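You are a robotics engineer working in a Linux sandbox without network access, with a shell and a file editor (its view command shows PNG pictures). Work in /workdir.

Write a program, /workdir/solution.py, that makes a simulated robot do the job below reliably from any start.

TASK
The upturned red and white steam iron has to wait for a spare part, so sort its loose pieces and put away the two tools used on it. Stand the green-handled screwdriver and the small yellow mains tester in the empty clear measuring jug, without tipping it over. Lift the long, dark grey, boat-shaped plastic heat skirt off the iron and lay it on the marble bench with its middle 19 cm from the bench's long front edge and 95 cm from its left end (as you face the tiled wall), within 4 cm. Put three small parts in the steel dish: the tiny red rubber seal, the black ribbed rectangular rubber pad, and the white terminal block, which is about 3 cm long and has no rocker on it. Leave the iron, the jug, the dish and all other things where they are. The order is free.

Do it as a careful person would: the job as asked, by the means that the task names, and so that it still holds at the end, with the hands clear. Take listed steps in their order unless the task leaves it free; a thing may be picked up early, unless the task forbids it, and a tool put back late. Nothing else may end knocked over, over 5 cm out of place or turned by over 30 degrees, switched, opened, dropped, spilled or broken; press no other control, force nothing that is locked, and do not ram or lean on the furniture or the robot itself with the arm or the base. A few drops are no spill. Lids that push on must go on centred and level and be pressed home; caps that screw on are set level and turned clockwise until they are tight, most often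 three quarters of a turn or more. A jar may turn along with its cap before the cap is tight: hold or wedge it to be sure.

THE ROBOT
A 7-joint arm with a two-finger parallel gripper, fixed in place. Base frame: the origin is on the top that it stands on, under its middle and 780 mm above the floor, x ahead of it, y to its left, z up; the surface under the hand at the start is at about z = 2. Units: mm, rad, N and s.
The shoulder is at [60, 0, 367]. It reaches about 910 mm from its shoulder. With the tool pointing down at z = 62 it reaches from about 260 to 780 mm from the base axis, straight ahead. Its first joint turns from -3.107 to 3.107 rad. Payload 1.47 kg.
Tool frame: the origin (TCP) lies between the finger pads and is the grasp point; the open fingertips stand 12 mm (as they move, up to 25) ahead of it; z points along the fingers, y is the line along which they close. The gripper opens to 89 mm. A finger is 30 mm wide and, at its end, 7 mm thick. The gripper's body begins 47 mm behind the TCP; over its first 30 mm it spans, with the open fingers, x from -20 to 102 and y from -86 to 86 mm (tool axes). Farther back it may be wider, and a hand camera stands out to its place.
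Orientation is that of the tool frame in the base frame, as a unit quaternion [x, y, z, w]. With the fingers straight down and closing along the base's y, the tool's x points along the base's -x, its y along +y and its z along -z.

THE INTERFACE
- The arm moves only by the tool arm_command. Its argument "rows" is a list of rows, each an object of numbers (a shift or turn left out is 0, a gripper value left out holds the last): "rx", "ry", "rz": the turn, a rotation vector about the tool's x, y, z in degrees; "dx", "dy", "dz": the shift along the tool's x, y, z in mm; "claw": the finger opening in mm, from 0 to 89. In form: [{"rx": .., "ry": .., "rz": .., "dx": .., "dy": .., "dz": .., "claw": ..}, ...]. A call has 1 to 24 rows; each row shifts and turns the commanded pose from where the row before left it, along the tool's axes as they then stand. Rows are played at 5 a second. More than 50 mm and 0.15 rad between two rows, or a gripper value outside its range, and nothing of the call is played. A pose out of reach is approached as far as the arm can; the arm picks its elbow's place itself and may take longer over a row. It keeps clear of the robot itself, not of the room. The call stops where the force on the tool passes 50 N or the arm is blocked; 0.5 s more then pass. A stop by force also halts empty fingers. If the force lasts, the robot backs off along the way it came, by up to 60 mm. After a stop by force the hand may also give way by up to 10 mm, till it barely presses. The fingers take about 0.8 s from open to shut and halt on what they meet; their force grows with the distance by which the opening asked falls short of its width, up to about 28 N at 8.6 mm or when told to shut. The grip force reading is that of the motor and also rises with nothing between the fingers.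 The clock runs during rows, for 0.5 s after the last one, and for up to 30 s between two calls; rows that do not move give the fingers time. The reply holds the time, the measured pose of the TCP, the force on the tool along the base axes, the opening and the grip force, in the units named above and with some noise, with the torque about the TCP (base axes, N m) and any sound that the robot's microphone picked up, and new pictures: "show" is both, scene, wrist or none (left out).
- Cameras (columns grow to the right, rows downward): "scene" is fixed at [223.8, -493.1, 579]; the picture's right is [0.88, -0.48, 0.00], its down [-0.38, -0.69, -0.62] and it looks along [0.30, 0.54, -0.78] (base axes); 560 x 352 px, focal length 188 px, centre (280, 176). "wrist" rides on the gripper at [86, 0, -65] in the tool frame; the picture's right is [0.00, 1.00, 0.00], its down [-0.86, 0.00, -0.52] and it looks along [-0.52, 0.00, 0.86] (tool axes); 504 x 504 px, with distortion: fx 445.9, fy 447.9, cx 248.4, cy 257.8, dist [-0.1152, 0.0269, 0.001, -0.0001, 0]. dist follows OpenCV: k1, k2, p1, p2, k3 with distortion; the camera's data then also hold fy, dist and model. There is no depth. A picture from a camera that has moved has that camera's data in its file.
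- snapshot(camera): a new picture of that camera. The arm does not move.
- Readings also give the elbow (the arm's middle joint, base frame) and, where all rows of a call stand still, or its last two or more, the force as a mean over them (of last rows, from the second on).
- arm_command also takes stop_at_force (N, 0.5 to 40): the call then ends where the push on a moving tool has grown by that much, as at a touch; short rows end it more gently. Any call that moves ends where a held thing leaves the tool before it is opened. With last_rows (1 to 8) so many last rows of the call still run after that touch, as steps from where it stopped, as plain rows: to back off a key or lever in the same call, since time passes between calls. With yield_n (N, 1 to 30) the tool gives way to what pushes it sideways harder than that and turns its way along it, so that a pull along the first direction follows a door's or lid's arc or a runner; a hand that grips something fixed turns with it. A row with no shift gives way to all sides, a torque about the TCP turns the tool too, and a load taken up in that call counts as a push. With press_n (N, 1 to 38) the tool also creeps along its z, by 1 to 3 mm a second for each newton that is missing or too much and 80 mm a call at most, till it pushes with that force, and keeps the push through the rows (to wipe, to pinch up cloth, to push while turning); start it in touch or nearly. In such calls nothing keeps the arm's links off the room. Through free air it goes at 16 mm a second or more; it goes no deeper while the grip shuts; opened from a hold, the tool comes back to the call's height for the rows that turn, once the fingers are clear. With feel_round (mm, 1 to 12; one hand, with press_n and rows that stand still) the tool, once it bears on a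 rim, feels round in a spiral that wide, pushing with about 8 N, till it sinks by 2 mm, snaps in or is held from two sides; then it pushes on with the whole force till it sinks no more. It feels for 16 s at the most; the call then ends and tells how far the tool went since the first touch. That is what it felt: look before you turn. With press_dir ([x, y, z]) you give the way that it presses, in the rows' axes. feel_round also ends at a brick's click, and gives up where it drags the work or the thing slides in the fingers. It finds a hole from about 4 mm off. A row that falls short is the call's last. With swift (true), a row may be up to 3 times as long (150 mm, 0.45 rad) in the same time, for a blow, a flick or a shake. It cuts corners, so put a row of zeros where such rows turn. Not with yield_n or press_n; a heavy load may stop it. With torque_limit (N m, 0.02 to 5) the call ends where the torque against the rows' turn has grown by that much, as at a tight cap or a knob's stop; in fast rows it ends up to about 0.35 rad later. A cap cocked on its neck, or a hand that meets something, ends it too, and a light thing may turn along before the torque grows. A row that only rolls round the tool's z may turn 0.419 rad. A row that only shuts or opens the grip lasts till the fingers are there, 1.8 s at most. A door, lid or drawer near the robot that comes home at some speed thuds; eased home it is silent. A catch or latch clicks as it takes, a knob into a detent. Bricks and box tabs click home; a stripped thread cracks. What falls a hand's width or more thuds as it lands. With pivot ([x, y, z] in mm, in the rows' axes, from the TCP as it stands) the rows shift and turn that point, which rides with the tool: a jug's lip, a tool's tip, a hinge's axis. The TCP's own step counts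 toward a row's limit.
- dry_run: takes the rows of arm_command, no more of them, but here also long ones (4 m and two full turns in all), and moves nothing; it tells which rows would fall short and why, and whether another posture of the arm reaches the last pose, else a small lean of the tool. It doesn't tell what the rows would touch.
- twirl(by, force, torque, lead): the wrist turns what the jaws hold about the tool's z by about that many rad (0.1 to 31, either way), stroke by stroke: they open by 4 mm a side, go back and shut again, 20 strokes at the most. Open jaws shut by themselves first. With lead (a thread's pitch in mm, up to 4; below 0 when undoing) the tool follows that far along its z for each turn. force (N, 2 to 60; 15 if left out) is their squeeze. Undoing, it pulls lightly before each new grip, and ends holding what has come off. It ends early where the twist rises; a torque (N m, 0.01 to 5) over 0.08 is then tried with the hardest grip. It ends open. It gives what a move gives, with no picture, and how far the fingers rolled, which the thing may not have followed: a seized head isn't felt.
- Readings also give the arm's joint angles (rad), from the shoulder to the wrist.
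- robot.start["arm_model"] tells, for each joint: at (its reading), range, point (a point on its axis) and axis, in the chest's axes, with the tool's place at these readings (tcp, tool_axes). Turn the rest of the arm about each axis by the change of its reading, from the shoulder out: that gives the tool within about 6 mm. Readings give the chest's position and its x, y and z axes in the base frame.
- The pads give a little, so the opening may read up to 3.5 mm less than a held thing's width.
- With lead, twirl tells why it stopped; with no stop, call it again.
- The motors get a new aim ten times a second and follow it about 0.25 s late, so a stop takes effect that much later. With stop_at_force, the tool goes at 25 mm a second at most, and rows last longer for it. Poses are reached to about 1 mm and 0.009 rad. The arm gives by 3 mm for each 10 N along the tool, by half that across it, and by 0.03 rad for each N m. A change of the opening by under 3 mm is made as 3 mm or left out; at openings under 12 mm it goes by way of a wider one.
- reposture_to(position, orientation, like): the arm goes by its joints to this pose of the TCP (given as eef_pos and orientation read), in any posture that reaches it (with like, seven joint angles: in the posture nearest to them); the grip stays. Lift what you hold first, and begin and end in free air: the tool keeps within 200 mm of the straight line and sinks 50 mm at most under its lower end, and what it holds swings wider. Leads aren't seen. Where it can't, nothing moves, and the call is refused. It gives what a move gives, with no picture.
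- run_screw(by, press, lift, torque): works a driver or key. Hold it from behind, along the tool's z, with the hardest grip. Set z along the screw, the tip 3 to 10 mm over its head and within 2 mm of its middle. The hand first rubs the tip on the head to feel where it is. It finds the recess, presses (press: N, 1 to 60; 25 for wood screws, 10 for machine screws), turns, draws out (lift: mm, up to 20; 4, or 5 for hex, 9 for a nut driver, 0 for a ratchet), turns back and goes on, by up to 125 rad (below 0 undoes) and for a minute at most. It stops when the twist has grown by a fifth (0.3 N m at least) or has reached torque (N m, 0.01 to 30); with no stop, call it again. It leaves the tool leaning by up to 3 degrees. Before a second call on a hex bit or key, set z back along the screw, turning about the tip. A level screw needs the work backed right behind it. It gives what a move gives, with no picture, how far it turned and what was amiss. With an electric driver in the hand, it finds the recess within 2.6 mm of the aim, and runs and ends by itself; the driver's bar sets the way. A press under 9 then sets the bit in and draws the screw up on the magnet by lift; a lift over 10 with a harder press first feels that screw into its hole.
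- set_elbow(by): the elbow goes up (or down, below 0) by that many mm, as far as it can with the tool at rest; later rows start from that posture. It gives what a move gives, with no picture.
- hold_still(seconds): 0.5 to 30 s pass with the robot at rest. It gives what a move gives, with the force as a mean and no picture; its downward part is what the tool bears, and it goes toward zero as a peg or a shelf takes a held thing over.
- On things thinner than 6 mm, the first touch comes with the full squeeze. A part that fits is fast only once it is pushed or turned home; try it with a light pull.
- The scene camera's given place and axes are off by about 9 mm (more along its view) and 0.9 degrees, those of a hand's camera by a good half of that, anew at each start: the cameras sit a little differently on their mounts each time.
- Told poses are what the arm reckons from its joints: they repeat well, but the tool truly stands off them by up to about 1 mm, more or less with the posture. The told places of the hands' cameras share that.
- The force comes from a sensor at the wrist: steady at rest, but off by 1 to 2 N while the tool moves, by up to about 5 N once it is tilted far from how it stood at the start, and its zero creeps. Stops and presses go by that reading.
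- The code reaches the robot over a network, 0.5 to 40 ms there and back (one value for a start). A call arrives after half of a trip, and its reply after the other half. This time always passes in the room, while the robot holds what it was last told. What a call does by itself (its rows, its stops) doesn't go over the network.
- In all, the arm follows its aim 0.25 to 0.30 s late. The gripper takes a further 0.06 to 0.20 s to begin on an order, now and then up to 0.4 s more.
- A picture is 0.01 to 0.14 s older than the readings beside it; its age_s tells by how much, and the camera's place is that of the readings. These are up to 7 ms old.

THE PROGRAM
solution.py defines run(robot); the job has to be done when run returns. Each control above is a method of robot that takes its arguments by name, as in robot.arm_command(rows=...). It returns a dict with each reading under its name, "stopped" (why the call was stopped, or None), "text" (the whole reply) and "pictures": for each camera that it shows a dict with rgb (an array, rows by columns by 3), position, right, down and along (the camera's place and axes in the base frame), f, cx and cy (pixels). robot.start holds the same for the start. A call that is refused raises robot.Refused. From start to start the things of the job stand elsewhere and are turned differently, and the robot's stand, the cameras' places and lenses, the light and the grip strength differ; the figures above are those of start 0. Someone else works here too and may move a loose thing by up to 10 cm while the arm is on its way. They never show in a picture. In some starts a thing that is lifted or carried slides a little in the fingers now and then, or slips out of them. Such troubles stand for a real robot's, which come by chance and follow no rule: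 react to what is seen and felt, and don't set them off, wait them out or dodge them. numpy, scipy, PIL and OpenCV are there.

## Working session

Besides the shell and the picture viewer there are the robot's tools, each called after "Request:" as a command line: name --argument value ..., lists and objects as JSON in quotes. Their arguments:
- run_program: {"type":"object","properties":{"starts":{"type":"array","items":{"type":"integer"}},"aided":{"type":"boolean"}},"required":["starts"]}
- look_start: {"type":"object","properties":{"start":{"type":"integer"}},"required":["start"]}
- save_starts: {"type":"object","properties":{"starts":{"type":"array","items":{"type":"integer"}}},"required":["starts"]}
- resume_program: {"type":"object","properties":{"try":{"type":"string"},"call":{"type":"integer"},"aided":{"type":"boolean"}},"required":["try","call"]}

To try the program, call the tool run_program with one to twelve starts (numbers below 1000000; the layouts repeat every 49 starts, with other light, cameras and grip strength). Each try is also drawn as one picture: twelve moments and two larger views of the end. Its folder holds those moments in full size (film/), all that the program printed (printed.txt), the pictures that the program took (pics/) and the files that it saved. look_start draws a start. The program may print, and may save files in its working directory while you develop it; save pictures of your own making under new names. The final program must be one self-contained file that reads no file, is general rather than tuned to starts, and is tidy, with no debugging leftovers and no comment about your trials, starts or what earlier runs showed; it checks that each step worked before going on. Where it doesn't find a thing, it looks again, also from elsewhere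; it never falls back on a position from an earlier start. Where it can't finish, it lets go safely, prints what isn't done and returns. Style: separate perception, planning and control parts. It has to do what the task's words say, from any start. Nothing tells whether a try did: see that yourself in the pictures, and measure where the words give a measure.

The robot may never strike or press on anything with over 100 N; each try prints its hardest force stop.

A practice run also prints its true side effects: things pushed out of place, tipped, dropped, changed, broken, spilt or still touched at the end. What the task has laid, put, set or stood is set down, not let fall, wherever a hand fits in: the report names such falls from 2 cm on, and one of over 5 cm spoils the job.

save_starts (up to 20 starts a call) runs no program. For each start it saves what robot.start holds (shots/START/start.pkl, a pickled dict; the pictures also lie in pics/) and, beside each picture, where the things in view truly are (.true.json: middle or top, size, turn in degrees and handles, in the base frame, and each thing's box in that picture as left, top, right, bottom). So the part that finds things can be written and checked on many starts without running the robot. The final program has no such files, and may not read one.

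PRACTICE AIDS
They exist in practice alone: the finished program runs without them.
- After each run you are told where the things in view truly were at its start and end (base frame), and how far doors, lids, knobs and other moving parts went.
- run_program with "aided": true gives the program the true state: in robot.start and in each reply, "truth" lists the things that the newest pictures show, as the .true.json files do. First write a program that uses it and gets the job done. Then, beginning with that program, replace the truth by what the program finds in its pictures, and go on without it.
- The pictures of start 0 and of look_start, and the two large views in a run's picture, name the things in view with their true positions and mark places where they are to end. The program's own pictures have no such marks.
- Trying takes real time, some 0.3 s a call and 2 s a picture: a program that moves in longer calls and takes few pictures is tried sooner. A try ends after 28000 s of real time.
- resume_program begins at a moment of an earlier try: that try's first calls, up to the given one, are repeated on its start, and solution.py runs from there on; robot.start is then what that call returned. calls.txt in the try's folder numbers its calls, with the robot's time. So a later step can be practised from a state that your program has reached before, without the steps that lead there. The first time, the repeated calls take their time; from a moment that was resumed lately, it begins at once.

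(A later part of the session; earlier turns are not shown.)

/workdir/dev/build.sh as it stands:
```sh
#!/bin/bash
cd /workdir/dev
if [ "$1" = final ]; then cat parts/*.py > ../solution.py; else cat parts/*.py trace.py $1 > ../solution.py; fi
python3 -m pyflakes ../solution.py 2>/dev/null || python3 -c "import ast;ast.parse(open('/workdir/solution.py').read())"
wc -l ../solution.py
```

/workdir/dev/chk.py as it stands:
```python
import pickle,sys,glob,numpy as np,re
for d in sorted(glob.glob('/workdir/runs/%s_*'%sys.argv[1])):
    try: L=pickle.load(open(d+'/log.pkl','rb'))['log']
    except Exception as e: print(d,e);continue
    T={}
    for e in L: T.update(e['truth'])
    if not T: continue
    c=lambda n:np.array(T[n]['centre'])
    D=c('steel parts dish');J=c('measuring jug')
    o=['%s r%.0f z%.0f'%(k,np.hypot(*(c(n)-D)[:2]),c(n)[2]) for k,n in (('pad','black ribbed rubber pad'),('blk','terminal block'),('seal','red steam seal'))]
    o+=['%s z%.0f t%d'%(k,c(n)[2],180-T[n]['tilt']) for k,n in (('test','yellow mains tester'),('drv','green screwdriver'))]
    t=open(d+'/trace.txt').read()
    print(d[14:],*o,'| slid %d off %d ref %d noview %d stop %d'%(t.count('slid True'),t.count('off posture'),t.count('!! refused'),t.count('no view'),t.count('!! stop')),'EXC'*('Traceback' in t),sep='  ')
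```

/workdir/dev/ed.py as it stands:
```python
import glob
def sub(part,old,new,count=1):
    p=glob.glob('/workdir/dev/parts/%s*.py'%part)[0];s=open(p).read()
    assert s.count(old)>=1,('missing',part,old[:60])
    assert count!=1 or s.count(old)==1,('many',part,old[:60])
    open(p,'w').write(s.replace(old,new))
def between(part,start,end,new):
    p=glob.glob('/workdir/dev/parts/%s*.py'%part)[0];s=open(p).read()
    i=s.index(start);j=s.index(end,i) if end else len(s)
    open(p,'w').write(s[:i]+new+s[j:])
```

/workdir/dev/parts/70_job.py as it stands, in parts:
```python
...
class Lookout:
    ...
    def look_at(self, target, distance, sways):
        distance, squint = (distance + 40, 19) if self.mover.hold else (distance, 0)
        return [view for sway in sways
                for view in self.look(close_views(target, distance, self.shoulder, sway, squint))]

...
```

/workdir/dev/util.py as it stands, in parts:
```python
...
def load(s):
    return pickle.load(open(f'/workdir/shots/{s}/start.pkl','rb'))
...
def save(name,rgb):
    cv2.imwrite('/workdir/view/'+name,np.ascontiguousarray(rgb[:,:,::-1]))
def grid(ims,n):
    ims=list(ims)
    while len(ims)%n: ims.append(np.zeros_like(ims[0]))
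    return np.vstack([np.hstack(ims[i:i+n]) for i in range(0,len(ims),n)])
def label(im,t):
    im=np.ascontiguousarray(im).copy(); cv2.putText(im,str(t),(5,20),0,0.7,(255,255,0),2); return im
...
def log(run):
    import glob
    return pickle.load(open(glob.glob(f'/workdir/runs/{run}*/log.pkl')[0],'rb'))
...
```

```bash
cd /workdir; python3 dev/chk.py 041; grep -h "sight measuring jug" runs/041_*/trace.txt | grep ' x1'; grep -n "red\|follow" runs/041_start1001/trace.txt | head -20; cat > dev/heldviews.py <<'EOF'
import sys,glob,pickle,cv2,numpy as np
sys.path.insert(0,'/workdir/dev')
from util import *
ims=[]
for d in sorted(glob.glob(f'/workdir/runs/{sys.argv[1]}_start*')):
    L=pickle.load(open(d+'/log.pkl','rb'))['log']
    for i,e in enumerate(L):
        if e['held'] and any(c[0]=='inspect' for c in e['ctx']):
            ims.append(label(cv2.resize(cv2.imdecode(e['pic']['rgb'],1),None,fx=.6,fy=.6,interpolation=cv2.INTER_AREA),d[-4:]+' %d'%i))
save('held.png',grid(ims[:20],4))
EOF
python3 dev/heldviews.py 041
```

```text
041_start1001  pad r23 z22  blk r30 z22  seal r39 z20  test z70 t14  drv z105 t31  | slid 0 off 0 ref 0 noview 0 stop 0  
041_start1002  pad r23 z22  blk r26 z22  seal r28 z20  test z71 t13  drv z105 t31  | slid 0 off 1 ref 0 noview 0 stop 0  
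041_start1010  pad r23 z22  blk r29 z22  seal r30 z20  test z70 t15  drv z105 t31  | slid 0 off 3 ref 0 noview 0 stop 0  
041_start996  pad r20 z22  blk r33 z22  seal r37 z20  test z70 t16  drv z105 t31  | slid 0 off 3 ref 1 noview 0 stop 0  
  173 sight measuring jug #27 x1: (892 -72 2) 11° m0.30 ERR (-1 3) 
  231 sight measuring jug #33 x1: (892 -76 2) 1° m0.39 ERR (-1 -1) 
  205 sight measuring jug #29 x1: (579 -330 2) -46° m0.23 ERR (-0 1) 
  270 sight measuring jug #35 x1: (581 -330 2) -44° m0.41 ERR (2 1) 
  172 sight measuring jug #25 x1: (643 175 2) 4° m0.24 ERR (0 0) 
  238 sight measuring jug #31 x1: (645 174 2) 0° m0.44 ERR (2 -1) 
  183 sight measuring jug #25 x1: (640 175 2) -1° m0.22 ERR (-3 0) 
  245 sight measuring jug #31 x1: (642 177 2) 0° m0.40 ERR (-1 2) 
6:   27 leads red rubber seal: (590 75 2) 110° m0.25 ERR (-1 -1) 
14:   45   follow #12: (840 -224 0) -42° m0.30 ERR (-2 -2) 
19:   58   follow #14: (814 -284 0) -58° m0.30 ERR (-1 -2) 
27:   89   follow #18: (792 32 2) 45° m0.29 ERR (-0 -2) 
33:  118 sight red #21 x1: (590 75 2) 40° m0.46 ERR (-1 -1) 
35:  126   follow #22: (590 75 2) 40° m0.46 ERR (-1 -1) 
38:  137   follow #23: (557 -23 2) 0° m-0.04 ERR (-3 -3) 
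41:  150   in dish #24 red: (-28 -26 14) m0.47 
45:  162   follow #26: (724 -73 9) -91° m0.36 ERR (-1 -2) 
54:  218   follow #32: (441 68 16) 0° m0.43 ERR (-2 -2) 
65:  279   follow #41: (585 329 147) 147° m0.17 ERR (1 -3) 
73:  310   in dish #44 red: (-28 -26 14) m0.46 
```

View /workdir/view/held.png

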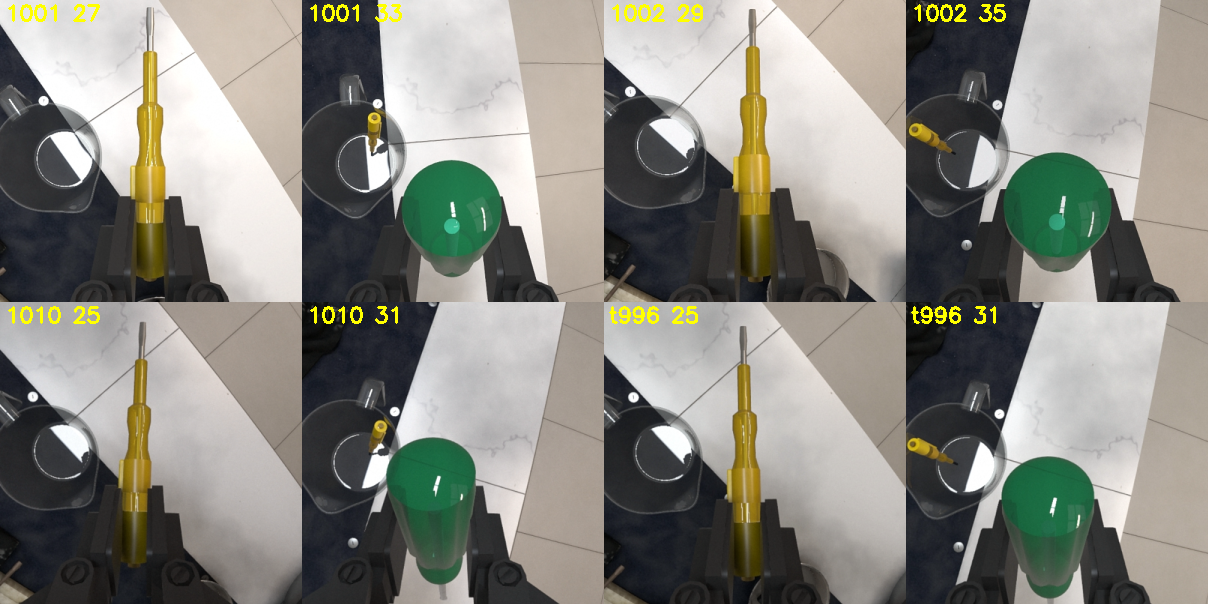

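```bash
cd /workdir/dev; cat > /tmp/p3.py <<'EOF'
import sys; sys.path.insert(0,'/workdir/dev')
from ed import *
sub('70','''self.shoulder, sway, squint))]''','''self.shoulder, sway, squint * np.sign(sway)))]''')
EOF
python3 /tmp/p3.py; ./build.sh; cat parts/*.py | awk 'length>120' ; rm -f ../view/*
```

```text
2398 ../solution.py
```

Request:
run_program --starts '[1011,1012,1013,1014,1015,1016,1017,1018,1019,1020,1021,1022]' --aided true

```text
start 1011: the program ran to its end; ended at 368 s after 249 calls; force stops 0; side effects: none; picture: runs/042_start1011/film.png
truly, at the start (base frame, mm): green screwdriver middle [363.0, 90.0, 17.0], turned 45.0 degrees; measuring jug middle [579.0, -331.0, 75.0], turned -45.0 degrees; yellow mains tester middle [463.0, -209.0, 9.0], turned -45.0 degrees; iron heat skirt middle [648.0, 175.0, 161.0], turned 102.0 degrees; bench front strip top [323.0, -313.0, 0.0], turned -45.0 degrees; red steam seal middle [511.0, -84.0, 6.0], turned -32.0 degrees; steel parts dish middle [380.0, -91.0, 23.0], turned -42.0 degrees; black ribbed rubber pad middle [528.0, -473.0, 6.0], turned -136.0 degrees; terminal block middle [589.0, -105.0, 8.0], turned -61.0 degrees; bit case lid middle [480.0, 197.0, 39.0], turned to -0.0 degrees (shut 0.0, open 165.0); screwdriver bit case middle [472.0, 201.0, 30.0], turned -18.0 degrees; skirt's neutral contact middle [647.0, 83.0, 153.0], slid to -0.0 (shut 0.0, open 2.0); large fibre router middle [416.0, 412.0, 51.0], turned 5.0 degrees; large fibre router front antenna middle [313.0, 414.0, 58.0], turned to 4.4 degrees (shut 4.0, open 95.0); small screw middle [494.0, 135.0, 29.0], turned 165.0 degrees; large fibre router back antenna middle [596.0, 356.0, 90.0], turned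 to 17.7 degrees (shut 18.0, open 95.0)
truly, at the end (base frame, mm): green screwdriver middle [570.0, -334.0, 105.0], turned -171.0 degrees; measuring jug middle [579.0, -331.0, 75.0], turned -45.0 degrees; yellow mains tester middle [597.0, -306.0, 70.0], turned -60.0 degrees; iron heat skirt middle [293.0, -205.0, 13.0], turned -39.0 degrees; bench front strip top [323.0, -313.0, 0.0], turned -45.0 degrees; steel parts dish middle [380.0, -91.0, 23.0], turned -42.0 degrees; black ribbed rubber pad middle [404.0, -91.0, 22.0], turned -90.0 degrees; terminal block middle [352.0, -65.0, 22.0], turned 0.0 degrees; black rag middle [778.0, -246.0, 19.0], its own corners [[652.0, -140.0, 5.0], [821.0, -416.0, 5.0], [905.0, -331.0, 5.0], [750.0, -72.0, 29.0]], 56% lying open; iron soleplate middle [599.0, -15.0, 35.0], turned -168.0 degrees; small screw middle [780.0, -106.0, 29.0], turned -95.0 degrees
truly, parts that move: bit case lid turns from 0 (shut) to 165 (open) degrees: -0 at the start, -0 to -0 on the way, -0 at the end; skirt's neutral contact slides from 0 (shut) to 2 (open) mm: -0 at the start, -0 to -0 on the way, -0 at the end; large fibre router front antenna turns from 4 (shut) to 95 (open) degrees: 4.4 at the start, 4.4 to 4.4 on the way, 4.4 at the end; large fibre router back antenna turns from 18 (shut) to 95 (open) degrees: 17.7 at the start, 17.7 to 17.7 on the way, 17.7 at the end; skirt's live contact slides from 0 (shut) to 2 (open) mm: -0 at the start, -0 to -0 on the way, -0 at the end; round modem antenna turns from 85 (shut) to 95 (open) degrees: 85.1 at the start, 85.1 to 85.1 on the way, 85.1 at the end; steel terminal screw turns from 0 (shut) to 1080 (open) degrees: 0 at the start, 0 to 0 on the way, 0 at the end; top right small parts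 cabinet drawer slides from 0 (shut) to 125 (open) mm: 0 at the start, 0 to 0 on the way, 0 at the end
233 the fingers met something over the green screwdriver | 368 All is put away. cpu 60

start 1012: the program ran to its end; ended at 719 s after 479 calls; force stops 0; side effects: none; picture: runs/042_start1012/film.png
truly, at the start (base frame, mm): green screwdriver middle [363.0, 89.0, 17.0], turned 45.0 degrees; measuring jug middle [579.0, -331.0, 75.0], turned -45.0 degrees; yellow mains tester middle [463.0, -209.0, 9.0], turned -45.0 degrees; iron heat skirt middle [648.0, 175.0, 161.0], turned 102.0 degrees; bench front strip top [323.0, -313.0, 0.0], turned -45.0 degrees; red steam seal middle [500.0, -9.0, 6.0], turned 107.0 degrees; steel parts dish middle [382.0, -57.0, 23.0], turned -45.0 degrees; black ribbed rubber pad middle [186.0, -264.0, 6.0], turned 172.0 degrees; terminal block middle [569.0, -152.0, 8.0], turned -61.0 degrees
truly, at the end (base frame, mm): green screwdriver middle [450.0, -9.0, 46.0], turned 80.0 degrees; measuring jug middle [579.0, -331.0, 75.0], turned -45.0 degrees; yellow mains tester middle [568.0, -353.0, 70.0], turned 180.0 degrees; iron heat skirt middle [292.0, -202.0, 13.0], turned 129.0 degrees; bench front strip top [323.0, -313.0, 0.0], turned -45.0 degrees; steel parts dish middle [381.0, -58.0, 23.0], turned -42.0 degrees; black ribbed rubber pad middle [402.0, -60.0, 22.0], turned -90.0 degrees; terminal block middle [357.0, -56.0, 22.0], turned 2.0 degrees; black rag middle [778.0, -247.0, 19.0], its own corners [[652.0, -140.0, 5.0], [821.0, -417.0, 5.0], [905.0, -331.0, 5.0], [750.0, -73.0, 29.0]], 56% lying open; iron soleplate middle [599.0, -16.0, 35.0], turned -168.0 degrees; small screw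 middle [780.0, -106.0, 29.0], turned -95.0 degrees
truly, parts that move: steel terminal screw turns from 0 (shut) to 1080 (open) degrees: 0 at the start, 0 to 0 on the way, 0 at the end; large fibre router back antenna turns from 18 (shut) to 95 (open) degrees: 17.7 at the start, 17.7 to 17.7 on the way, 17.7 at the end; round modem antenna turns from 85 (shut) to 95 (open) degrees: 85.1 at the start, 85.1 to 85.1 on the way, 85.1 at the end; bit case lid turns from 0 (shut) to 165 (open) degrees: -0 at the start, -0 to -0 on the way, -0 at the end; skirt's neutral contact slides from 0 (shut) to 2 (open) mm: -0 at the start, -0 to -0 on the way, -0 at the end; skirt's live contact slides from 0 (shut) to 2 (open) mm: -0 at the start, -0 to -0 on the way, -0 at the end; large fibre router power button slides from 0 (shut) to 2 (open) mm: -0 at the start, -0 to -0 on the way, -0 at the end; large fibre router front antenna turns from 4 (shut) to 95 (open) degrees: 4.4 at the start, 4.4 to 4.4 on the way, 4.4 at the end
70 the fingers did not close on the black rubber pad, but to 0 mm | 321 the green screwdriver slipped from the fingers | 329 there is no clear way to take the green screwdriver | 334 there is no clear way to take the green screwdriver | 338 there is no clear way to take the green screwdriver | 439 the fingers met something over the green screwdriver | ...14 | 708 the fingers met something over the green screwdriver | 719 Not done: the green screwdriver is not seen in its place. cpu 165

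start 1013: the program ran to its end; ended at 354 s after 244 calls; force stops 0; side effects: none; picture: runs/042_start1013/film.png
truly, at the start (base frame, mm): green screwdriver middle [393.0, 70.0, 17.0], turned 90.0 degrees; measuring jug middle [843.0, -75.0, 75.0], turned 0.0 degrees; yellow mains tester middle [675.0, -71.0, 9.0], turned 0.0 degrees; iron heat skirt middle [534.0, 332.0, 161.0], turned 147.0 degrees; bench front strip top [650.0, -243.0, 0.0], turned 0.0 degrees; red steam seal middle [679.0, 50.0, 6.0], turned -154.0 degrees; steel parts dish middle [510.0, -20.0, 23.0], turned 0.0 degrees; black ribbed rubber pad middle [471.0, -336.0, 6.0], turned 71.0 degrees; terminal block middle [729.0, 42.0, 8.0], turned -17.0 degrees
truly, at the end (base frame, mm): green screwdriver middle [843.0, -70.0, 106.0], turned -17.0 degrees; measuring jug middle [843.0, -75.0, 75.0], turned 0.0 degrees; yellow mains tester middle [859.0, -92.0, 70.0], turned -121.0 degrees; iron heat skirt middle [553.0, -185.0, 13.0], turned 173.0 degrees; bench front strip top [650.0, -243.0, 0.0], turned 0.0 degrees; steel parts dish middle [510.0, -20.0, 23.0], turned 0.0 degrees; black ribbed rubber pad middle [534.0, -19.0, 22.0], turned 90.0 degrees; terminal block middle [488.0, -1.0, 22.0], turned 0.0 degrees; skirt's live contact middle [644.0, -176.0, 5.0], slid to -0.0 (shut 0.0, open 2.0); black rag middle [925.0, 126.0, 19.0], its own corners [[760.0, 112.0, 5.0], [1075.0, 36.0, 5.0], [1074.0, 156.0, 5.0], [782.0, 229.0, 29.0]], 56% lying open; iron soleplate middle [635.0, 163.0, 35.0], turned -123.0 degrees; steel terminal screw middle [693.0, 217.0, 43.0], turned to 0.0 degrees (shut 0.0, open 1080.0); small screw middle [827.0, 226.0, 29.0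], turned -50.0 degrees
truly, parts that move: skirt's neutral contact slides from 0 (shut) to 2 (open) mm: -0 at the start, -0 to -0 on the way, -0 at the end; skirt's live contact slides from 0 (shut) to 2 (open) mm: -0 at the start, -0 to -0 on the way, -0 at the end; round modem antenna turns from 85 (shut) to 95 (open) degrees: 85.1 at the start, 85.1 to 85.1 on the way, 85.1 at the end; large fibre router back antenna turns from 18 (shut) to 95 (open) degrees: 17.7 at the start, 17.7 to 17.7 on the way, 17.7 at the end; bit case lid turns from 0 (shut) to 165 (open) degrees: -0 at the start, -0 to -0 on the way, -0 at the end; pliers handle turns from 0 (shut) to 32 (open) degrees: 0 at the start, 0 to 0 on the way, 0 at the end; steel terminal screw turns from 0 (shut) to 1080 (open) degrees: 0 at the start, 0 to 0 on the way, 0 at the end; fan motor shaft turns from 0 (shut) to 360 (open) degrees: -0 at the start, -0 to -0 on the way, -0 at the end
218 the green screwdriver slipped from the fingers | 354 All is put away. cpu 49

start 1014: the program ran to its end; ended at 311 s after 224 calls; force stops 0; side effects: none; picture: runs/042_start1014/film.png
truly, at the start (base frame, mm): green screwdriver middle [443.0, 70.0, 17.0], turned 90.0 degrees; measuring jug middle [893.0, -75.0, 75.0], turned 0.0 degrees; yellow mains tester middle [725.0, -71.0, 9.0], turned 0.0 degrees; iron heat skirt middle [584.0, 332.0, 161.0], turned 147.0 degrees; bench front strip top [700.0, -243.0, 0.0], turned 0.0 degrees; red steam seal middle [595.0, 81.0, 6.0], turned 14.0 degrees; steel parts dish middle [526.0, -50.0, 23.0], turned -179.0 degrees; black ribbed rubber pad middle [738.0, -249.0, 6.0], turned -43.0 degrees; terminal block middle [641.0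, 18.0, 8.0], turned -151.0 degrees; bit case lid middle [450.0, 229.0, 39.0], turned to -0.0 degrees (shut 0.0, open 165.0); screwdriver bit case middle [442.0, 226.0, 30.0], turned 27.0 degrees; small screw middle [504.0, 194.0, 29.0], turned -150.0 degrees; skirt's neutral contact middle [649.0, 266.0, 153.0], slid to -0.0 (shut 0.0, open 2.0); black cord clamp middle [517.0, 250.0, 29.0], turned 41.0 degrees; large fibre router front antenna middle [179.0, 264.0, 58.0], turned to 4.4 degrees (shut 4.0, open 95.0); iron heel cover middle [593.0, 192.0, 34.0], turned -22.0 degrees
truly, at the end (base frame, mm): green screwdriver middle [888.0, -64.0, 105.0], turned -13.0 degrees; measuring jug middle [893.0, -75.0, 75.0], turned 0.0 degrees; yellow mains tester middle [908.0, -89.0, 70.0], turned -120.0 degrees; iron heat skirt middle [600.0, -194.0, 13.0], turned -180.0 degrees; bench front strip top [700.0, -243.0, 0.0], turned 0.0 degrees; steel parts dish middle [526.0, -50.0, 23.0], turned -179.0 degrees; black ribbed rubber pad middle [550.0, -48.0, 22.0], turned -90.0 degrees; terminal block middle [504.0, -30.0, 22.0], turned 1.0 degrees; skirt's live contact middle [690.0, -174.0, 5.0], slid to -0.0 (shut 0.0, open 2.0); black rag middle [975.0, 126.0, 19.0], its own corners [[810.0, 112.0, 5.0], [1125.0, 36.0, 5.0], [1124.0, 156.0, 5.0], [832.0, 229.0, 29.0]], 56% lying open; iron soleplate middle [685.0, 163.0, 35.0], turned -123.0 degrees; steel terminal screw middle [743.0, 217.0, 43.0], turned to 0.0 degrees (shut 0.0, open 1080.0); small screw middle [877.0, 226.0, 29.0], turned -50.0 degrees
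truly, parts that move: bit case lid turns from 0 (shut) to 165 (open) degrees: -0 at the start, -0 to -0 on the way, -0 at the end; skirt's neutral contact slides from 0 (shut) to 2 (open) mm: -0 at the start, -0 to -0 on the way, -0 at the end; large fibre router front antenna turns from 4 (shut) to 95 (open) degrees: 4.4 at the start, 4.4 to 4.4 on the way, 4.4 at the end; skirt's live contact slides from 0 (shut) to 2 (open) mm: -0 at the start, -0 to -0 on the way, -0 at the end; round modem antenna turns from 85 (shut) to 95 (open) degrees: 85.1 at the start, 85.1 to 85.1 on the way, 85.1 at the end; large fibre router back antenna turns from 18 (shut) to 95 (open) degrees: 17.7 at the start, 17.7 to 17.7 on the way, 17.7 at the end; steel terminal screw turns from 0 (shut) to 1080 (open) degrees: 0 at the start, 0 to 0 on the way, 0 at the end; pliers handle turns from 0 (shut) to 32 (open) degrees: 0 at the start, 0 to 0 on the way, 0 at the end
310 All is put away. cpu 40

start 1015: the program ran to its end; ended at 312 s after 220 calls; force stops 0; side effects: none; picture: runs/042_start1015/film.png
truly, at the start (base frame, mm): green screwdriver middle [443.0, 70.0, 17.0], turned 90.0 degrees; measuring jug middle [893.0, -75.0, 75.0], turned 0.0 degrees; yellow mains tester middle [725.0, -71.0, 9.0], turned 0.0 degrees; iron heat skirt middle [584.0, 332.0, 161.0], turned 147.0 degrees; bench front strip top [700.0, -243.0, 0.0], turned 0.0 degrees; red steam seal middle [771.0, 34.0, 6.0], turned -50.0 degrees; steel parts dish middle [560.0, -20.0, 23.0], turned 0.0 degrees; black ribbed rubber pad middle [560.0, -134.0, 7.0], turned -166.0 degrees; terminal block middle [762.0, 74.0, 8.0], turned 61.0 degrees; bit case lid middle [450.0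, 229.0, 39.0], turned to -0.0 degrees (shut 0.0, open 165.0); skirt's neutral contact middle [649.0, 266.0, 153.0], slid to -0.0 (shut 0.0, open 2.0); screwdriver bit case middle [442.0, 226.0, 30.0], turned 27.0 degrees; small screw middle [504.0, 194.0, 29.0], turned -150.0 degrees; large fibre router front antenna middle [179.0, 264.0, 58.0], turned to 4.4 degrees (shut 4.0, open 95.0); large fibre router middle [254.0, 335.0, 51.0], turned 50.0 degrees; black cord clamp middle [517.0, 250.0, 29.0], turned 41.0 degrees
truly, at the end (base frame, mm): green screwdriver middle [867.0, -67.0, 105.0], turned -129.0 degrees; measuring jug middle [893.0, -75.0, 75.0], turned 0.0 degrees; yellow mains tester middle [885.0, -95.0, 57.0], turned -129.0 degrees; iron heat skirt middle [600.0, -186.0, 13.0], turned 173.0 degrees; bench front strip top [700.0, -243.0, 0.0], turned 0.0 degrees; steel parts dish middle [560.0, -20.0, 23.0], turned 0.0 degrees; black ribbed rubber pad middle [558.0, -10.0, 22.0], turned -150.0 degrees; terminal block middle [586.0, -42.0, 22.0], turned -60.0 degrees; skirt's live contact middle [691.0, -178.0, 5.0], slid to -0.0 (shut 0.0, open 2.0); black rag middle [975.0, 126.0, 19.0], its own corners [[810.0, 112.0, 5.0], [1125.0, 36.0, 5.0], [1124.0, 156.0, 5.0], [832.0, 229.0, 29.0]], 56% lying open; iron soleplate middle [685.0, 163.0, 35.0], turned -123.0 degrees
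truly, parts that move: bit case lid turns from 0 (shut) to 165 (open) degrees: -0 at the start, -0 to -0 on the way, -0 at the end; skirt's neutral contact slides from 0 (shut) to 2 (open) mm: -0 at the start, -0 to -0 on the way, -0 at the end; large fibre router front antenna turns from 4 (shut) to 95 (open) degrees: 4.4 at the start, 4.4 to 4.4 on the way, 4.4 at the end; skirt's live contact slides from 0 (shut) to 2 (open) mm: -0 at the start, -0 to -0 on the way, -0 at the end; large fibre router back antenna turns from 18 (shut) to 95 (open) degrees: 17.7 at the start, 17.7 to 17.7 on the way, 17.7 at the end; round modem antenna turns from 85 (shut) to 95 (open) degrees: 85.1 at the start, 85.1 to 85.1 on the way, 85.1 at the end; steel terminal screw turns from 0 (shut) to 1080 (open) degrees: 0 at the start, 0 to 0 on the way, 0 at the end; pliers handle turns from 0 (shut) to 32 (open) degrees: 0 at the start, 0 to 0 on the way, 0 at the end
312 All is put away. cpu 38

start 1016: the program ran to its end; ended at 342 s after 233 calls; force stops 0; side effects: none; picture: runs/042_start1016/film.png
truly, at the start (base frame, mm): green screwdriver middle [193.0, 320.0, 17.0], turned 90.0 degrees; measuring jug middle [643.0, 175.0, 75.0], turned 0.0 degrees; yellow mains tester middle [475.0, 179.0, 9.0], turned 0.0 degrees; iron heat skirt middle [334.0, 582.0, 161.0], turned 147.0 degrees; bench front strip top [450.0, 7.0, 0.0], turned 0.0 degrees; red steam seal middle [415.0, 318.0, 6.0], turned 16.0 degrees; steel parts dish middle [310.0, 230.0, 23.0], turned 0.0 degrees; black ribbed rubber pad middle [347.0, 62.0, 6.0], turned -73.0 degrees; terminal block middle [534.0, 316.0, 8.0], turned 151.0 degrees; skirt's neutral contact middle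 [399.0, 516.0, 153.0], slid to -0.0 (shut 0.0, open 2.0); bit case lid middle [200.0, 479.0, 39.0], turned to -0.0 degrees (shut 0.0, open 165.0)
truly, at the end (base frame, mm): green screwdriver middle [641.0, 170.0, 105.0], turned -123.0 degrees; measuring jug middle [643.0, 175.0, 75.0], turned 0.0 degrees; yellow mains tester middle [628.0, 210.0, 71.0], turned 1.0 degrees; iron heat skirt middle [348.0, 61.0, 13.0], turned 174.0 degrees; bench front strip top [450.0, 7.0, 0.0], turned 0.0 degrees; steel parts dish middle [310.0, 230.0, 23.0], turned 0.0 degrees; black ribbed rubber pad middle [322.0, 248.0, 22.0], turned -30.0 degrees; terminal block middle [306.0, 198.0, 22.0], turned 150.0 degrees; skirt's live contact middle [440.0, 71.0, 5.0], slid to -0.0 (shut 0.0, open 2.0); black rag middle [725.0, 376.0, 19.0], its own corners [[560.0, 362.0, 5.0], [875.0, 286.0, 5.0], [874.0, 406.0, 5.0], [582.0, 479.0, 29.0]], 56% lying open; iron soleplate middle [435.0, 413.0, 35.0], turned -123.0 degrees
truly, parts that move: skirt's neutral contact slides from 0 (shut) to 2 (open) mm: -0 at the start, -0 to -0 on the way, -0 at the end; bit case lid turns from 0 (shut) to 165 (open) degrees: -0 at the start, -0 to -0 on the way, -0 at the end; skirt's live contact slides from 0 (shut) to 2 (open) mm: -0 at the start, -0 to -0 on the way, -0 at the end; large fibre router back antenna turns from 18 (shut) to 95 (open) degrees: 17.7 at the start, 17.7 to 17.7 on the way, 17.7 at the end; steel terminal screw turns from 0 (shut) to 1080 (open) degrees: 0 at the start, 0 to 0 on the way, 0 at the end; brass terminal screw turns from 0 (shut) to 1080 (open) degrees: 360 at the start, 360 to 360 on the way, 360 at the end; pliers handle turns from 0 (shut) to 32 (open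) degrees: 0 at the start, 0 to 0 on the way, 0 at the end; large fibre router front antenna turns from 4 (shut) to 95 (open) degrees: 4.4 at the start, 4.4 to 4.4 on the way, 4.4 at the end
342 All is put away. cpu 46

start 1017: the program ran to its end; ended at 320 s after 233 calls; force stops 0; side effects: none; picture: runs/042_start1017/film.png
truly, at the start (base frame, mm): green screwdriver middle [443.0, 70.0, 17.0], turned 90.0 degrees; measuring jug middle [893.0, -75.0, 75.0], turned 0.0 degrees; yellow mains tester middle [725.0, -71.0, 9.0], turned 0.0 degrees; iron heat skirt middle [584.0, 332.0, 161.0], turned 147.0 degrees; bench front strip top [700.0, -243.0, 0.0], turned 0.0 degrees; red steam seal middle [699.0, 15.0, 6.0], turned 92.0 degrees; steel parts dish middle [560.0, -20.0, 23.0], turned 0.0 degrees; black ribbed rubber pad middle [714.0, -251.0, 6.0], turned -161.0 degrees; terminal block middle [766.0, 114.0, 8.0], turned -66.0 degrees
truly, at the end (base frame, mm): green screwdriver middle [862.0, -74.0, 105.0], turned -126.0 degrees; measuring jug middle [893.0, -75.0, 75.0], turned 0.0 degrees; yellow mains tester middle [907.0, -91.0, 70.0], turned -121.0 degrees; iron heat skirt middle [599.0, -185.0, 13.0], turned 174.0 degrees; bench front strip top [700.0, -243.0, 0.0], turned 0.0 degrees; steel parts dish middle [560.0, -20.0, 23.0], turned 0.0 degrees; black ribbed rubber pad middle [584.0, -22.0, 22.0], turned -90.0 degrees; skirt's live contact middle [691.0, -175.0, 5.0], slid to -0.0 (shut 0.0, open 2.0); black rag middle [975.0, 126.0, 19.0], its own corners [[810.0, 112.0, 5.0], [1125.0, 36.0, 5.0], [1124.0, 156.0, 5.0], [832.0, 229.0, 29.0]], 56% lying open; iron soleplate middle [685.0, 163.0, 35.0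], turned -123.0 degrees; small screw middle [877.0, 226.0, 29.0], turned -50.0 degrees
truly, parts that move: skirt's neutral contact slides from 0 (shut) to 2 (open) mm: -0 at the start, -0 to -0 on the way, -0 at the end; skirt's live contact slides from 0 (shut) to 2 (open) mm: -0 at the start, -0 to -0 on the way, -0 at the end; round modem antenna turns from 85 (shut) to 95 (open) degrees: 85.1 at the start, 85.1 to 85.1 on the way, 85.1 at the end; large fibre router back antenna turns from 18 (shut) to 95 (open) degrees: 17.7 at the start, 17.7 to 17.7 on the way, 17.7 at the end; bit case lid turns from 0 (shut) to 165 (open) degrees: -0 at the start, -0 to -0 on the way, -0 at the end; pliers handle turns from 0 (shut) to 32 (open) degrees: 0 at the start, 0 to 0 on the way, 0 at the end; steel terminal screw turns from 0 (shut) to 1080 (open) degrees: 0 at the start, 0 to 0 on the way, 0 at the end; brass terminal screw turns from 0 (shut) to 1080 (open) degrees: 360 at the start, 360 to 360 on the way, 360 at the end
320 All is put away. cpu 42

start 1018: the program ran to its end; ended at 370 s after 257 calls; force stops 0; side effects: none; picture: runs/042_start1018/film.png
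truly, at the start (base frame, mm): green screwdriver middle [363.0, 90.0, 17.0], turned 45.0 degrees; measuring jug middle [579.0, -331.0, 75.0], turned -45.0 degrees; yellow mains tester middle [463.0, -209.0, 9.0], turned -45.0 degrees; iron heat skirt middle [648.0, 175.0, 161.0], turned 102.0 degrees; bench front strip top [323.0, -313.0, 0.0], turned -45.0 degrees; red steam seal middle [542.0, -83.0, 6.0], turned 127.0 degrees; steel parts dish middle [280.0, 21.0, 23.0], turned -42.0 degrees; black ribbed rubber pad middle [499.0, -452.0, 6.0], turned 111.0 degrees; terminal block middle [436.0, -40.0, 8.0], turned 43.0 degrees; bit case lid middle [480.0, 197.0, 39.0], turned to -0.0 degrees (shut 0.0, open 165.0); skirt's neutral contact middle [647.0, 83.0, 153.0], slid to -0.0 (shut 0.0, open 2.0); screwdriver bit case middle [472.0, 201.0, 30.0], turned -18.0 degrees
truly, at the end (base frame, mm): green screwdriver middle [581.0, -315.0, 105.0], turned -57.0 degrees; measuring jug middle [579.0, -331.0, 75.0], turned -46.0 degrees; yellow mains tester middle [569.0, -352.0, 70.0], turned 179.0 degrees; iron heat skirt middle [293.0, -201.0, 13.0], turned 129.0 degrees; bench front strip top [323.0, -313.0, 0.0], turned -45.0 degrees; steel parts dish middle [280.0, 21.0, 23.0], turned -42.0 degrees; black ribbed rubber pad middle [304.0, 17.0, 22.0], turned -90.0 degrees; terminal block middle [261.0, 40.0, 22.0], turned 0.0 degrees; black rag middle [778.0, -246.0, 19.0], its own corners [[652.0, -140.0, 5.0], [821.0, -416.0, 5.0], [905.0, -331.0, 5.0], [750.0, -72.0, 29.0]], 56% lying open; iron soleplate middle [599.0, -15.0, 35.0], turned -168.0 degrees; small screw middle [780.0, -106.0, 29.0], turned -95.0 degrees
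truly, parts that move: bit case lid turns from 0 (shut) to 165 (open) degrees: -0 at the start, -0 to -0 on the way, -0 at the end; skirt's neutral contact slides from 0 (shut) to 2 (open) mm: -0 at the start, -0 to -0 on the way, -0 at the end; skirt's live contact slides from 0 (shut) to 2 (open) mm: -0 at the start, -0 to -0 on the way, -0 at the end; large fibre router back antenna turns from 18 (shut) to 95 (open) degrees: 17.7 at the start, 17.7 to 17.7 on the way, 17.7 at the end; round modem antenna turns from 85 (shut) to 95 (open) degrees: 85.1 at the start, 85.1 to 85.1 on the way, 85.1 at the end; steel terminal screw turns from 0 (shut) to 1080 (open) degrees: 0 at the start, 0 to 0 on the way, 0 at the end; top right small parts cabinet drawer slides from 0 (shut) to 125 (open) mm: 0 at the start, 0 to 0 on the way, 0 at the end; bottom right small parts cabinet drawer slides from 0 (shut) to 125 (open) mm: 0 at the start, 0 to 0 on the way, 0 at the end
370 All is put away. cpu 52

start 1019: the program ran to its end; ended at 289 s after 213 calls; force stops 0; side effects: none; picture: runs/042_start1019/film.png
truly, at the start (base frame, mm): green screwdriver middle [393.0, 70.0, 17.0], turned 90.0 degrees; measuring jug middle [843.0, -75.0, 75.0], turned 0.0 degrees; yellow mains tester middle [675.0, -71.0, 9.0], turned 0.0 degrees; iron heat skirt middle [534.0, 332.0, 161.0], turned 147.0 degrees; bench front strip top [650.0, -243.0, 0.0], turned 0.0 degrees; red steam seal middle [717.0, 34.0, 6.0], turned -81.0 degrees; steel parts dish middle [510.0, -20.0, 23.0], turned 0.0 degrees; black ribbed rubber pad middle [648.0, -308.0, 6.0], turned 77.0 degrees; terminal block middle [655.0, 37.0, 8.0], turned 1.0 degrees; skirt's neutral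 contact middle [599.0, 266.0, 153.0], slid to -0.0 (shut 0.0, open 2.0); skirt's live contact middle [620.0, 300.0, 153.0], slid to -0.0 (shut 0.0, open 2.0); bit case lid middle [400.0, 229.0, 39.0], turned to -0.0 degrees (shut 0.0, open 165.0); steam iron housing middle [566.0, 351.0, 87.0], turned 156.0 degrees; size eight star driver bit middle [421.0, 247.0, 33.0], turned 27.0 degrees; size seven star driver bit middle [411.0, 242.0, 33.0], turned 27.0 degrees; size eight cross driver bit middle [421.0, 259.0, 33.0], turned 27.0 degrees
truly, at the end (base frame, mm): green screwdriver middle [841.0, -80.0, 105.0], turned -123.0 degrees; measuring jug middle [843.0, -75.0, 75.0], turned 0.0 degrees; yellow mains tester middle [855.0, -56.0, 70.0], turned -59.0 degrees; iron heat skirt middle [552.0, -186.0, 13.0], turned 174.0 degrees; bench front strip top [650.0, -243.0, 0.0], turned 0.0 degrees; steel parts dish middle [510.0, -20.0, 23.0], turned 0.0 degrees; black ribbed rubber pad middle [534.0, -20.0, 22.0], turned 90.0 degrees; skirt's live contact middle [643.0, -176.0, 5.0], slid to -0.0 (shut 0.0, open 2.0); black rag middle [925.0, 126.0, 19.0], its own corners [[760.0, 112.0, 5.0], [1075.0, 36.0, 5.0], [1074.0, 156.0, 5.0], [782.0, 229.0, 29.0]], 56% lying open; iron soleplate middle [635.0, 163.0, 35.0], turned -123.0 degrees
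truly, parts that move: skirt's neutral contact slides from 0 (shut) to 2 (open) mm: -0 at the start, -0 to -0 on the way, -0 at the end; skirt's live contact slides from 0 (shut) to 2 (open) mm: -0 at the start, -0 to -0 on the way, -0 at the end; bit case lid turns from 0 (shut) to 165 (open) degrees: -0 at the start, -0 to -0 on the way, -0 at the end; round modem antenna turns from 85 (shut) to 95 (open) degrees: 85.1 at the start, 85.1 to 85.1 on the way, 85.1 at the end; large fibre router back antenna turns from 18 (shut) to 95 (open) degrees: 17.7 at the start, 17.7 to 17.7 on the way, 17.7 at the end; pliers handle turns from 0 (shut) to 32 (open) degrees: 0 at the start, 0 to 0 on the way, 0 at the end; fan motor shaft turns from 0 (shut) to 360 (open) degrees: -0 at the start, -0 to -0 on the way, -0 at the end; large fibre router front antenna turns from 4 (shut) to 95 (open) degrees: 4.4 at the start, 4.4 to 4.4 on the way, 4.4 at the end
289 All is put away. cpu 37

start 1020: the program ran to its end; ended at 981 s after 854 calls; force stops 0; side effects: none; picture: runs/042_start1020/film.png
truly, at the start (base frame, mm): green screwdriver middle [363.0, 90.0, 17.0], turned 45.0 degrees; measuring jug middle [579.0, -331.0, 75.0], turned -45.0 degrees; yellow mains tester middle [463.0, -209.0, 9.0], turned -45.0 degrees; iron heat skirt middle [648.0, 175.0, 161.0], turned 102.0 degrees; bench front strip top [323.0, -313.0, 0.0], turned -45.0 degrees; red steam seal middle [528.0, -196.0, 6.0], turned 106.0 degrees; steel parts dish middle [382.0, -56.0, 23.0], turned -45.0 degrees; black ribbed rubber pad middle [478.0, -502.0, 6.0], turned -163.0 degrees; terminal block middle [559.0, -92.0, 8.0], turned -132.0 degrees
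truly, at the end (base frame, mm): green screwdriver middle [538.0, -402.0, 107.0], turned 88.0 degrees; measuring jug middle [579.0, -331.0, 75.0], turned -45.0 degrees; yellow mains tester middle [599.0, -305.0, 70.0], turned -60.0 degrees; iron heat skirt middle [292.0, -200.0, 13.0], turned 127.0 degrees; bench front strip top [323.0, -313.0, 0.0], turned -45.0 degrees; steel parts dish middle [382.0, -56.0, 23.0], turned -45.0 degrees; black ribbed rubber pad middle [402.0, -55.0, 22.0], turned -90.0 degrees; terminal block middle [366.0, -70.0, 22.0], turned -180.0 degrees; skirt's live contact middle [362.0, -259.0, 5.0], slid to -0.0 (shut 0.0, open 2.0); skirt's neutral contact middle [330.0, -283.0, 5.0], slid to -0.0 (shut 0.0, open 2.0); black rag middle [778.0, -246.0, 19.0], its own corners [[652.0, -140.0, 5.0], [821.0, -416.0, 5.0], [905.0, -331.0, 5.0], [750.0, -72.0, 29.0]], 56% lying open; iron soleplate middle [599.0, -15.0, 35.0], turned -168.0 degrees
truly, parts that move: large fibre router back antenna turns from 18 (shut) to 95 (open) degrees: 17.7 at the start, 17.7 to 17.7 on the way, 17.7 at the end; round modem antenna turns from 85 (shut) to 95 (open) degrees: 85.1 at the start, 85.1 to 85.1 on the way, 85.1 at the end; bit case lid turns from 0 (shut) to 165 (open) degrees: -0 at the start, -0 to -0 on the way, -0 at the end; skirt's neutral contact slides from 0 (shut) to 2 (open) mm: -0 at the start, -0 to -0 on the way, -0 at the end; skirt's live contact slides from 0 (shut) to 2 (open) mm: -0 at the start, -0 to -0 on the way, -0 at the end; steel terminal screw turns from 0 (shut) to 1080 (open) degrees: 0 at the start, 0 to 0 on the way, 0 at the end; large fibre router power button slides from 0 (shut) to 2 (open) mm: -0 at the start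, -0 to -0 on the way, -0 at the end; large fibre router front antenna turns from 4 (shut) to 95 (open) degrees: 4.4 at the start, 4.4 to 4.4 on the way, 4.4 at the end
278 the green screwdriver is not seen in its place | 336 the green screwdriver was not found | 396 the green screwdriver was not found | 450 the green screwdriver was not found | 571 the green screwdriver was not found | 628 the green screwdriver was not found | ...13 | 969 the green screwdriver was not found | 981 Not done: the green screwdriver is not seen in its place. cpu 92

start 1021: the program ran to its end; ended at 324 s after 224 calls; force stops 0; side effects: none; picture: runs/042_start1021/film.png
truly, at the start (base frame, mm): green screwdriver middle [393.0, 70.0, 17.0], turned 90.0 degrees; measuring jug middle [843.0, -75.0, 75.0], turned 0.0 degrees; yellow mains tester middle [675.0, -71.0, 9.0], turned 0.0 degrees; iron heat skirt middle [534.0, 332.0, 161.0], turned 147.0 degrees; bench front strip top [650.0, -243.0, 0.0], turned 0.0 degrees; red steam seal middle [629.0, 77.0, 6.0], turned 113.0 degrees; steel parts dish middle [510.0, -20.0, 23.0], turned 0.0 degrees; black ribbed rubber pad middle [550.0, -159.0, 6.0], turned -161.0 degrees; terminal block middle [715.0, 91.0, 8.0], turned -44.0 degrees; skirt's neutral contact middle [599.0, 266.0, 153.0], slid to -0.0 (shut 0.0, open 2.0); bit case lid middle [400.0, 229.0, 39.0], turned to -0.0 degrees (shut 0.0, open 165.0); size one star driver bit middle [351.0, 211.0, 33.0], turned 27.0 degrees; skirt's live contact middle [620.0, 300.0, 153.0], slid to -0.0 (shut 0.0, open 2.0); small screw middle [454.0, 194.0, 29.0], turned -150.0 degrees; screwdriver bit case middle [392.0, 226.0, 30.0], turned 27.0 degrees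; black cord clamp middle [467.0, 250.0, 29.0], turned 41.0 degrees
truly, at the end (base frame, mm): green screwdriver middle [842.0, -70.0, 105.0], turned -57.0 degrees; measuring jug middle [843.0, -75.0, 75.0], turned 0.0 degrees; yellow mains tester middle [855.0, -92.0, 70.0], turned -120.0 degrees; iron heat skirt middle [550.0, -185.0, 13.0], turned 173.0 degrees; bench front strip top [650.0, -243.0, 0.0], turned 0.0 degrees; steel parts dish middle [510.0, -20.0, 23.0], turned 0.0 degrees; black ribbed rubber pad middle [533.0, -21.0, 22.0], turned -90.0 degrees; terminal block middle [482.0, -32.0, 22.0], turned -59.0 degrees; skirt's live contact middle [642.0, -177.0, 5.0], slid to -0.0 (shut 0.0, open 2.0); black rag middle [925.0, 126.0, 19.0], its own corners [[760.0, 112.0, 5.0], [1075.0, 36.0, 5.0], [1074.0, 156.0, 5.0], [782.0, 229.0, 29.0]], 56% lying open; iron soleplate middle [635.0, 163.0, 35.0], turned -123.0 degrees
truly, parts that move: skirt's neutral contact slides from 0 (shut) to 2 (open) mm: -0 at the start, -0 to -0 on the way, -0 at the end; bit case lid turns from 0 (shut) to 165 (open) degrees: -0 at the start, -0 to -0 on the way, -0 at the end; skirt's live contact slides from 0 (shut) to 2 (open) mm: -0 at the start, -0 to -0 on the way, -0 at the end; round modem antenna turns from 85 (shut) to 95 (open) degrees: 85.1 at the start, 85.1 to 85.1 on the way, 85.1 at the end; large fibre router back antenna turns from 18 (shut) to 95 (open) degrees: 17.7 at the start, 17.7 to 17.7 on the way, 17.7 at the end; pliers handle turns from 0 (shut) to 32 (open) degrees: 0 at the start, 0 to 0 on the way, 0 at the end; steel terminal screw turns from 0 (shut) to 1080 (open) degrees: 0 at the start, 0 to 0 on the way, 0 at the end; brass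 terminal screw turns from 0 (shut) to 1080 (open) degrees: 360 at the start, 360 to 360 on the way, 360 at the end
324 All is put away. cpu 40

start 1022: the program ran to its end; ended at 323 s after 229 calls; force stops 0; side effects: none; picture: runs/042_start1022/film.png
truly, at the start (base frame, mm): green screwdriver middle [393.0, 70.0, 17.0], turned 90.0 degrees; measuring jug middle [843.0, -75.0, 75.0], turned 0.0 degrees; yellow mains tester middle [675.0, -71.0, 9.0], turned 0.0 degrees; iron heat skirt middle [534.0, 332.0, 161.0], turned 147.0 degrees; bench front strip top [650.0, -243.0, 0.0], turned 0.0 degrees; red steam seal middle [770.0, 7.0, 6.0], turned -112.0 degrees; steel parts dish middle [510.0, -20.0, 23.0], turned 0.0 degrees; black ribbed rubber pad middle [539.0, -222.0, 6.0], turned -95.0 degrees; terminal block middle [699.0, 100.0, 8.0], turned 46.0 degrees; small screw middle [454.0, 194.0, 29.0], turned -150.0 degrees; size two star driver bit middle [361.0, 216.0, 33.0], turned 27.0 degrees; bit case lid middle [400.0, 229.0, 39.0], turned to -0.0 degrees (shut 0.0, open 165.0); size three star driver bit middle [371.0, 221.0, 33.0], turned 27.0 degrees; size four star driver bit middle [381.0, 226.0, 33.0], turned 27.0 degrees; iron heel cover middle [543.0, 192.0, 34.0], turned -22.0 degrees; screwdriver bit case middle [392.0, 226.0, 30.0], turned 27.0 degrees
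truly, at the end (base frame, mm): green screwdriver middle [841.0, -69.0, 105.0], turned -57.0 degrees; measuring jug middle [843.0, -75.0, 75.0], turned 0.0 degrees; yellow mains tester middle [856.0, -90.0, 70.0], turned -121.0 degrees; iron heat skirt middle [550.0, -185.0, 13.0], turned 173.0 degrees; bench front strip top [650.0, -243.0, 0.0], turned 0.0 degrees; steel parts dish middle [510.0, -20.0, 23.0], turned 0.0 degrees; black ribbed rubber pad middle [531.0, -22.0, 22.0], turned -90.0 degrees; terminal block middle [471.0, -35.0, 22.0], turned -165.0 degrees; skirt's live contact middle [641.0, -177.0, 5.0], slid to -0.0 (shut 0.0, open 2.0); black rag middle [925.0, 126.0, 19.0], its own corners [[760.0, 112.0, 5.0], [1075.0, 36.0, 5.0], [1074.0, 156.0, 5.0], [782.0, 229.0, 29.0]], 56% lying open; iron soleplate middle [635.0, 163.0, 35.0], turned -123.0 degrees
truly, parts that move: bit case lid turns from 0 (shut) to 165 (open) degrees: -0 at the start, -0 to -0 on the way, -0 at the end; skirt's neutral contact slides from 0 (shut) to 2 (open) mm: -0 at the start, -0 to -0 on the way, -0 at the end; skirt's live contact slides from 0 (shut) to 2 (open) mm: -0 at the start, -0 to -0 on the way, -0 at the end; round modem antenna turns from 85 (shut) to 95 (open) degrees: 85.1 at the start, 85.1 to 85.1 on the way, 85.1 at the end; large fibre router back antenna turns from 18 (shut) to 95 (open) degrees: 17.7 at the start, 17.7 to 17.7 on the way, 17.7 at the end; pliers handle turns from 0 (shut) to 32 (open) degrees: 0 at the start, 0 to 0 on the way, 0 at the end; steel terminal screw turns from 0 (shut) to 1080 (open) degrees: 0 at the start, 0 to 0 on the way, 0 at the end; brass terminal screw turns from 0 (shut) to 1080 (open) degrees: 360 at the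 start, 360 to 360 on the way, 360 at the end
323 All is put away. cpu 39
```

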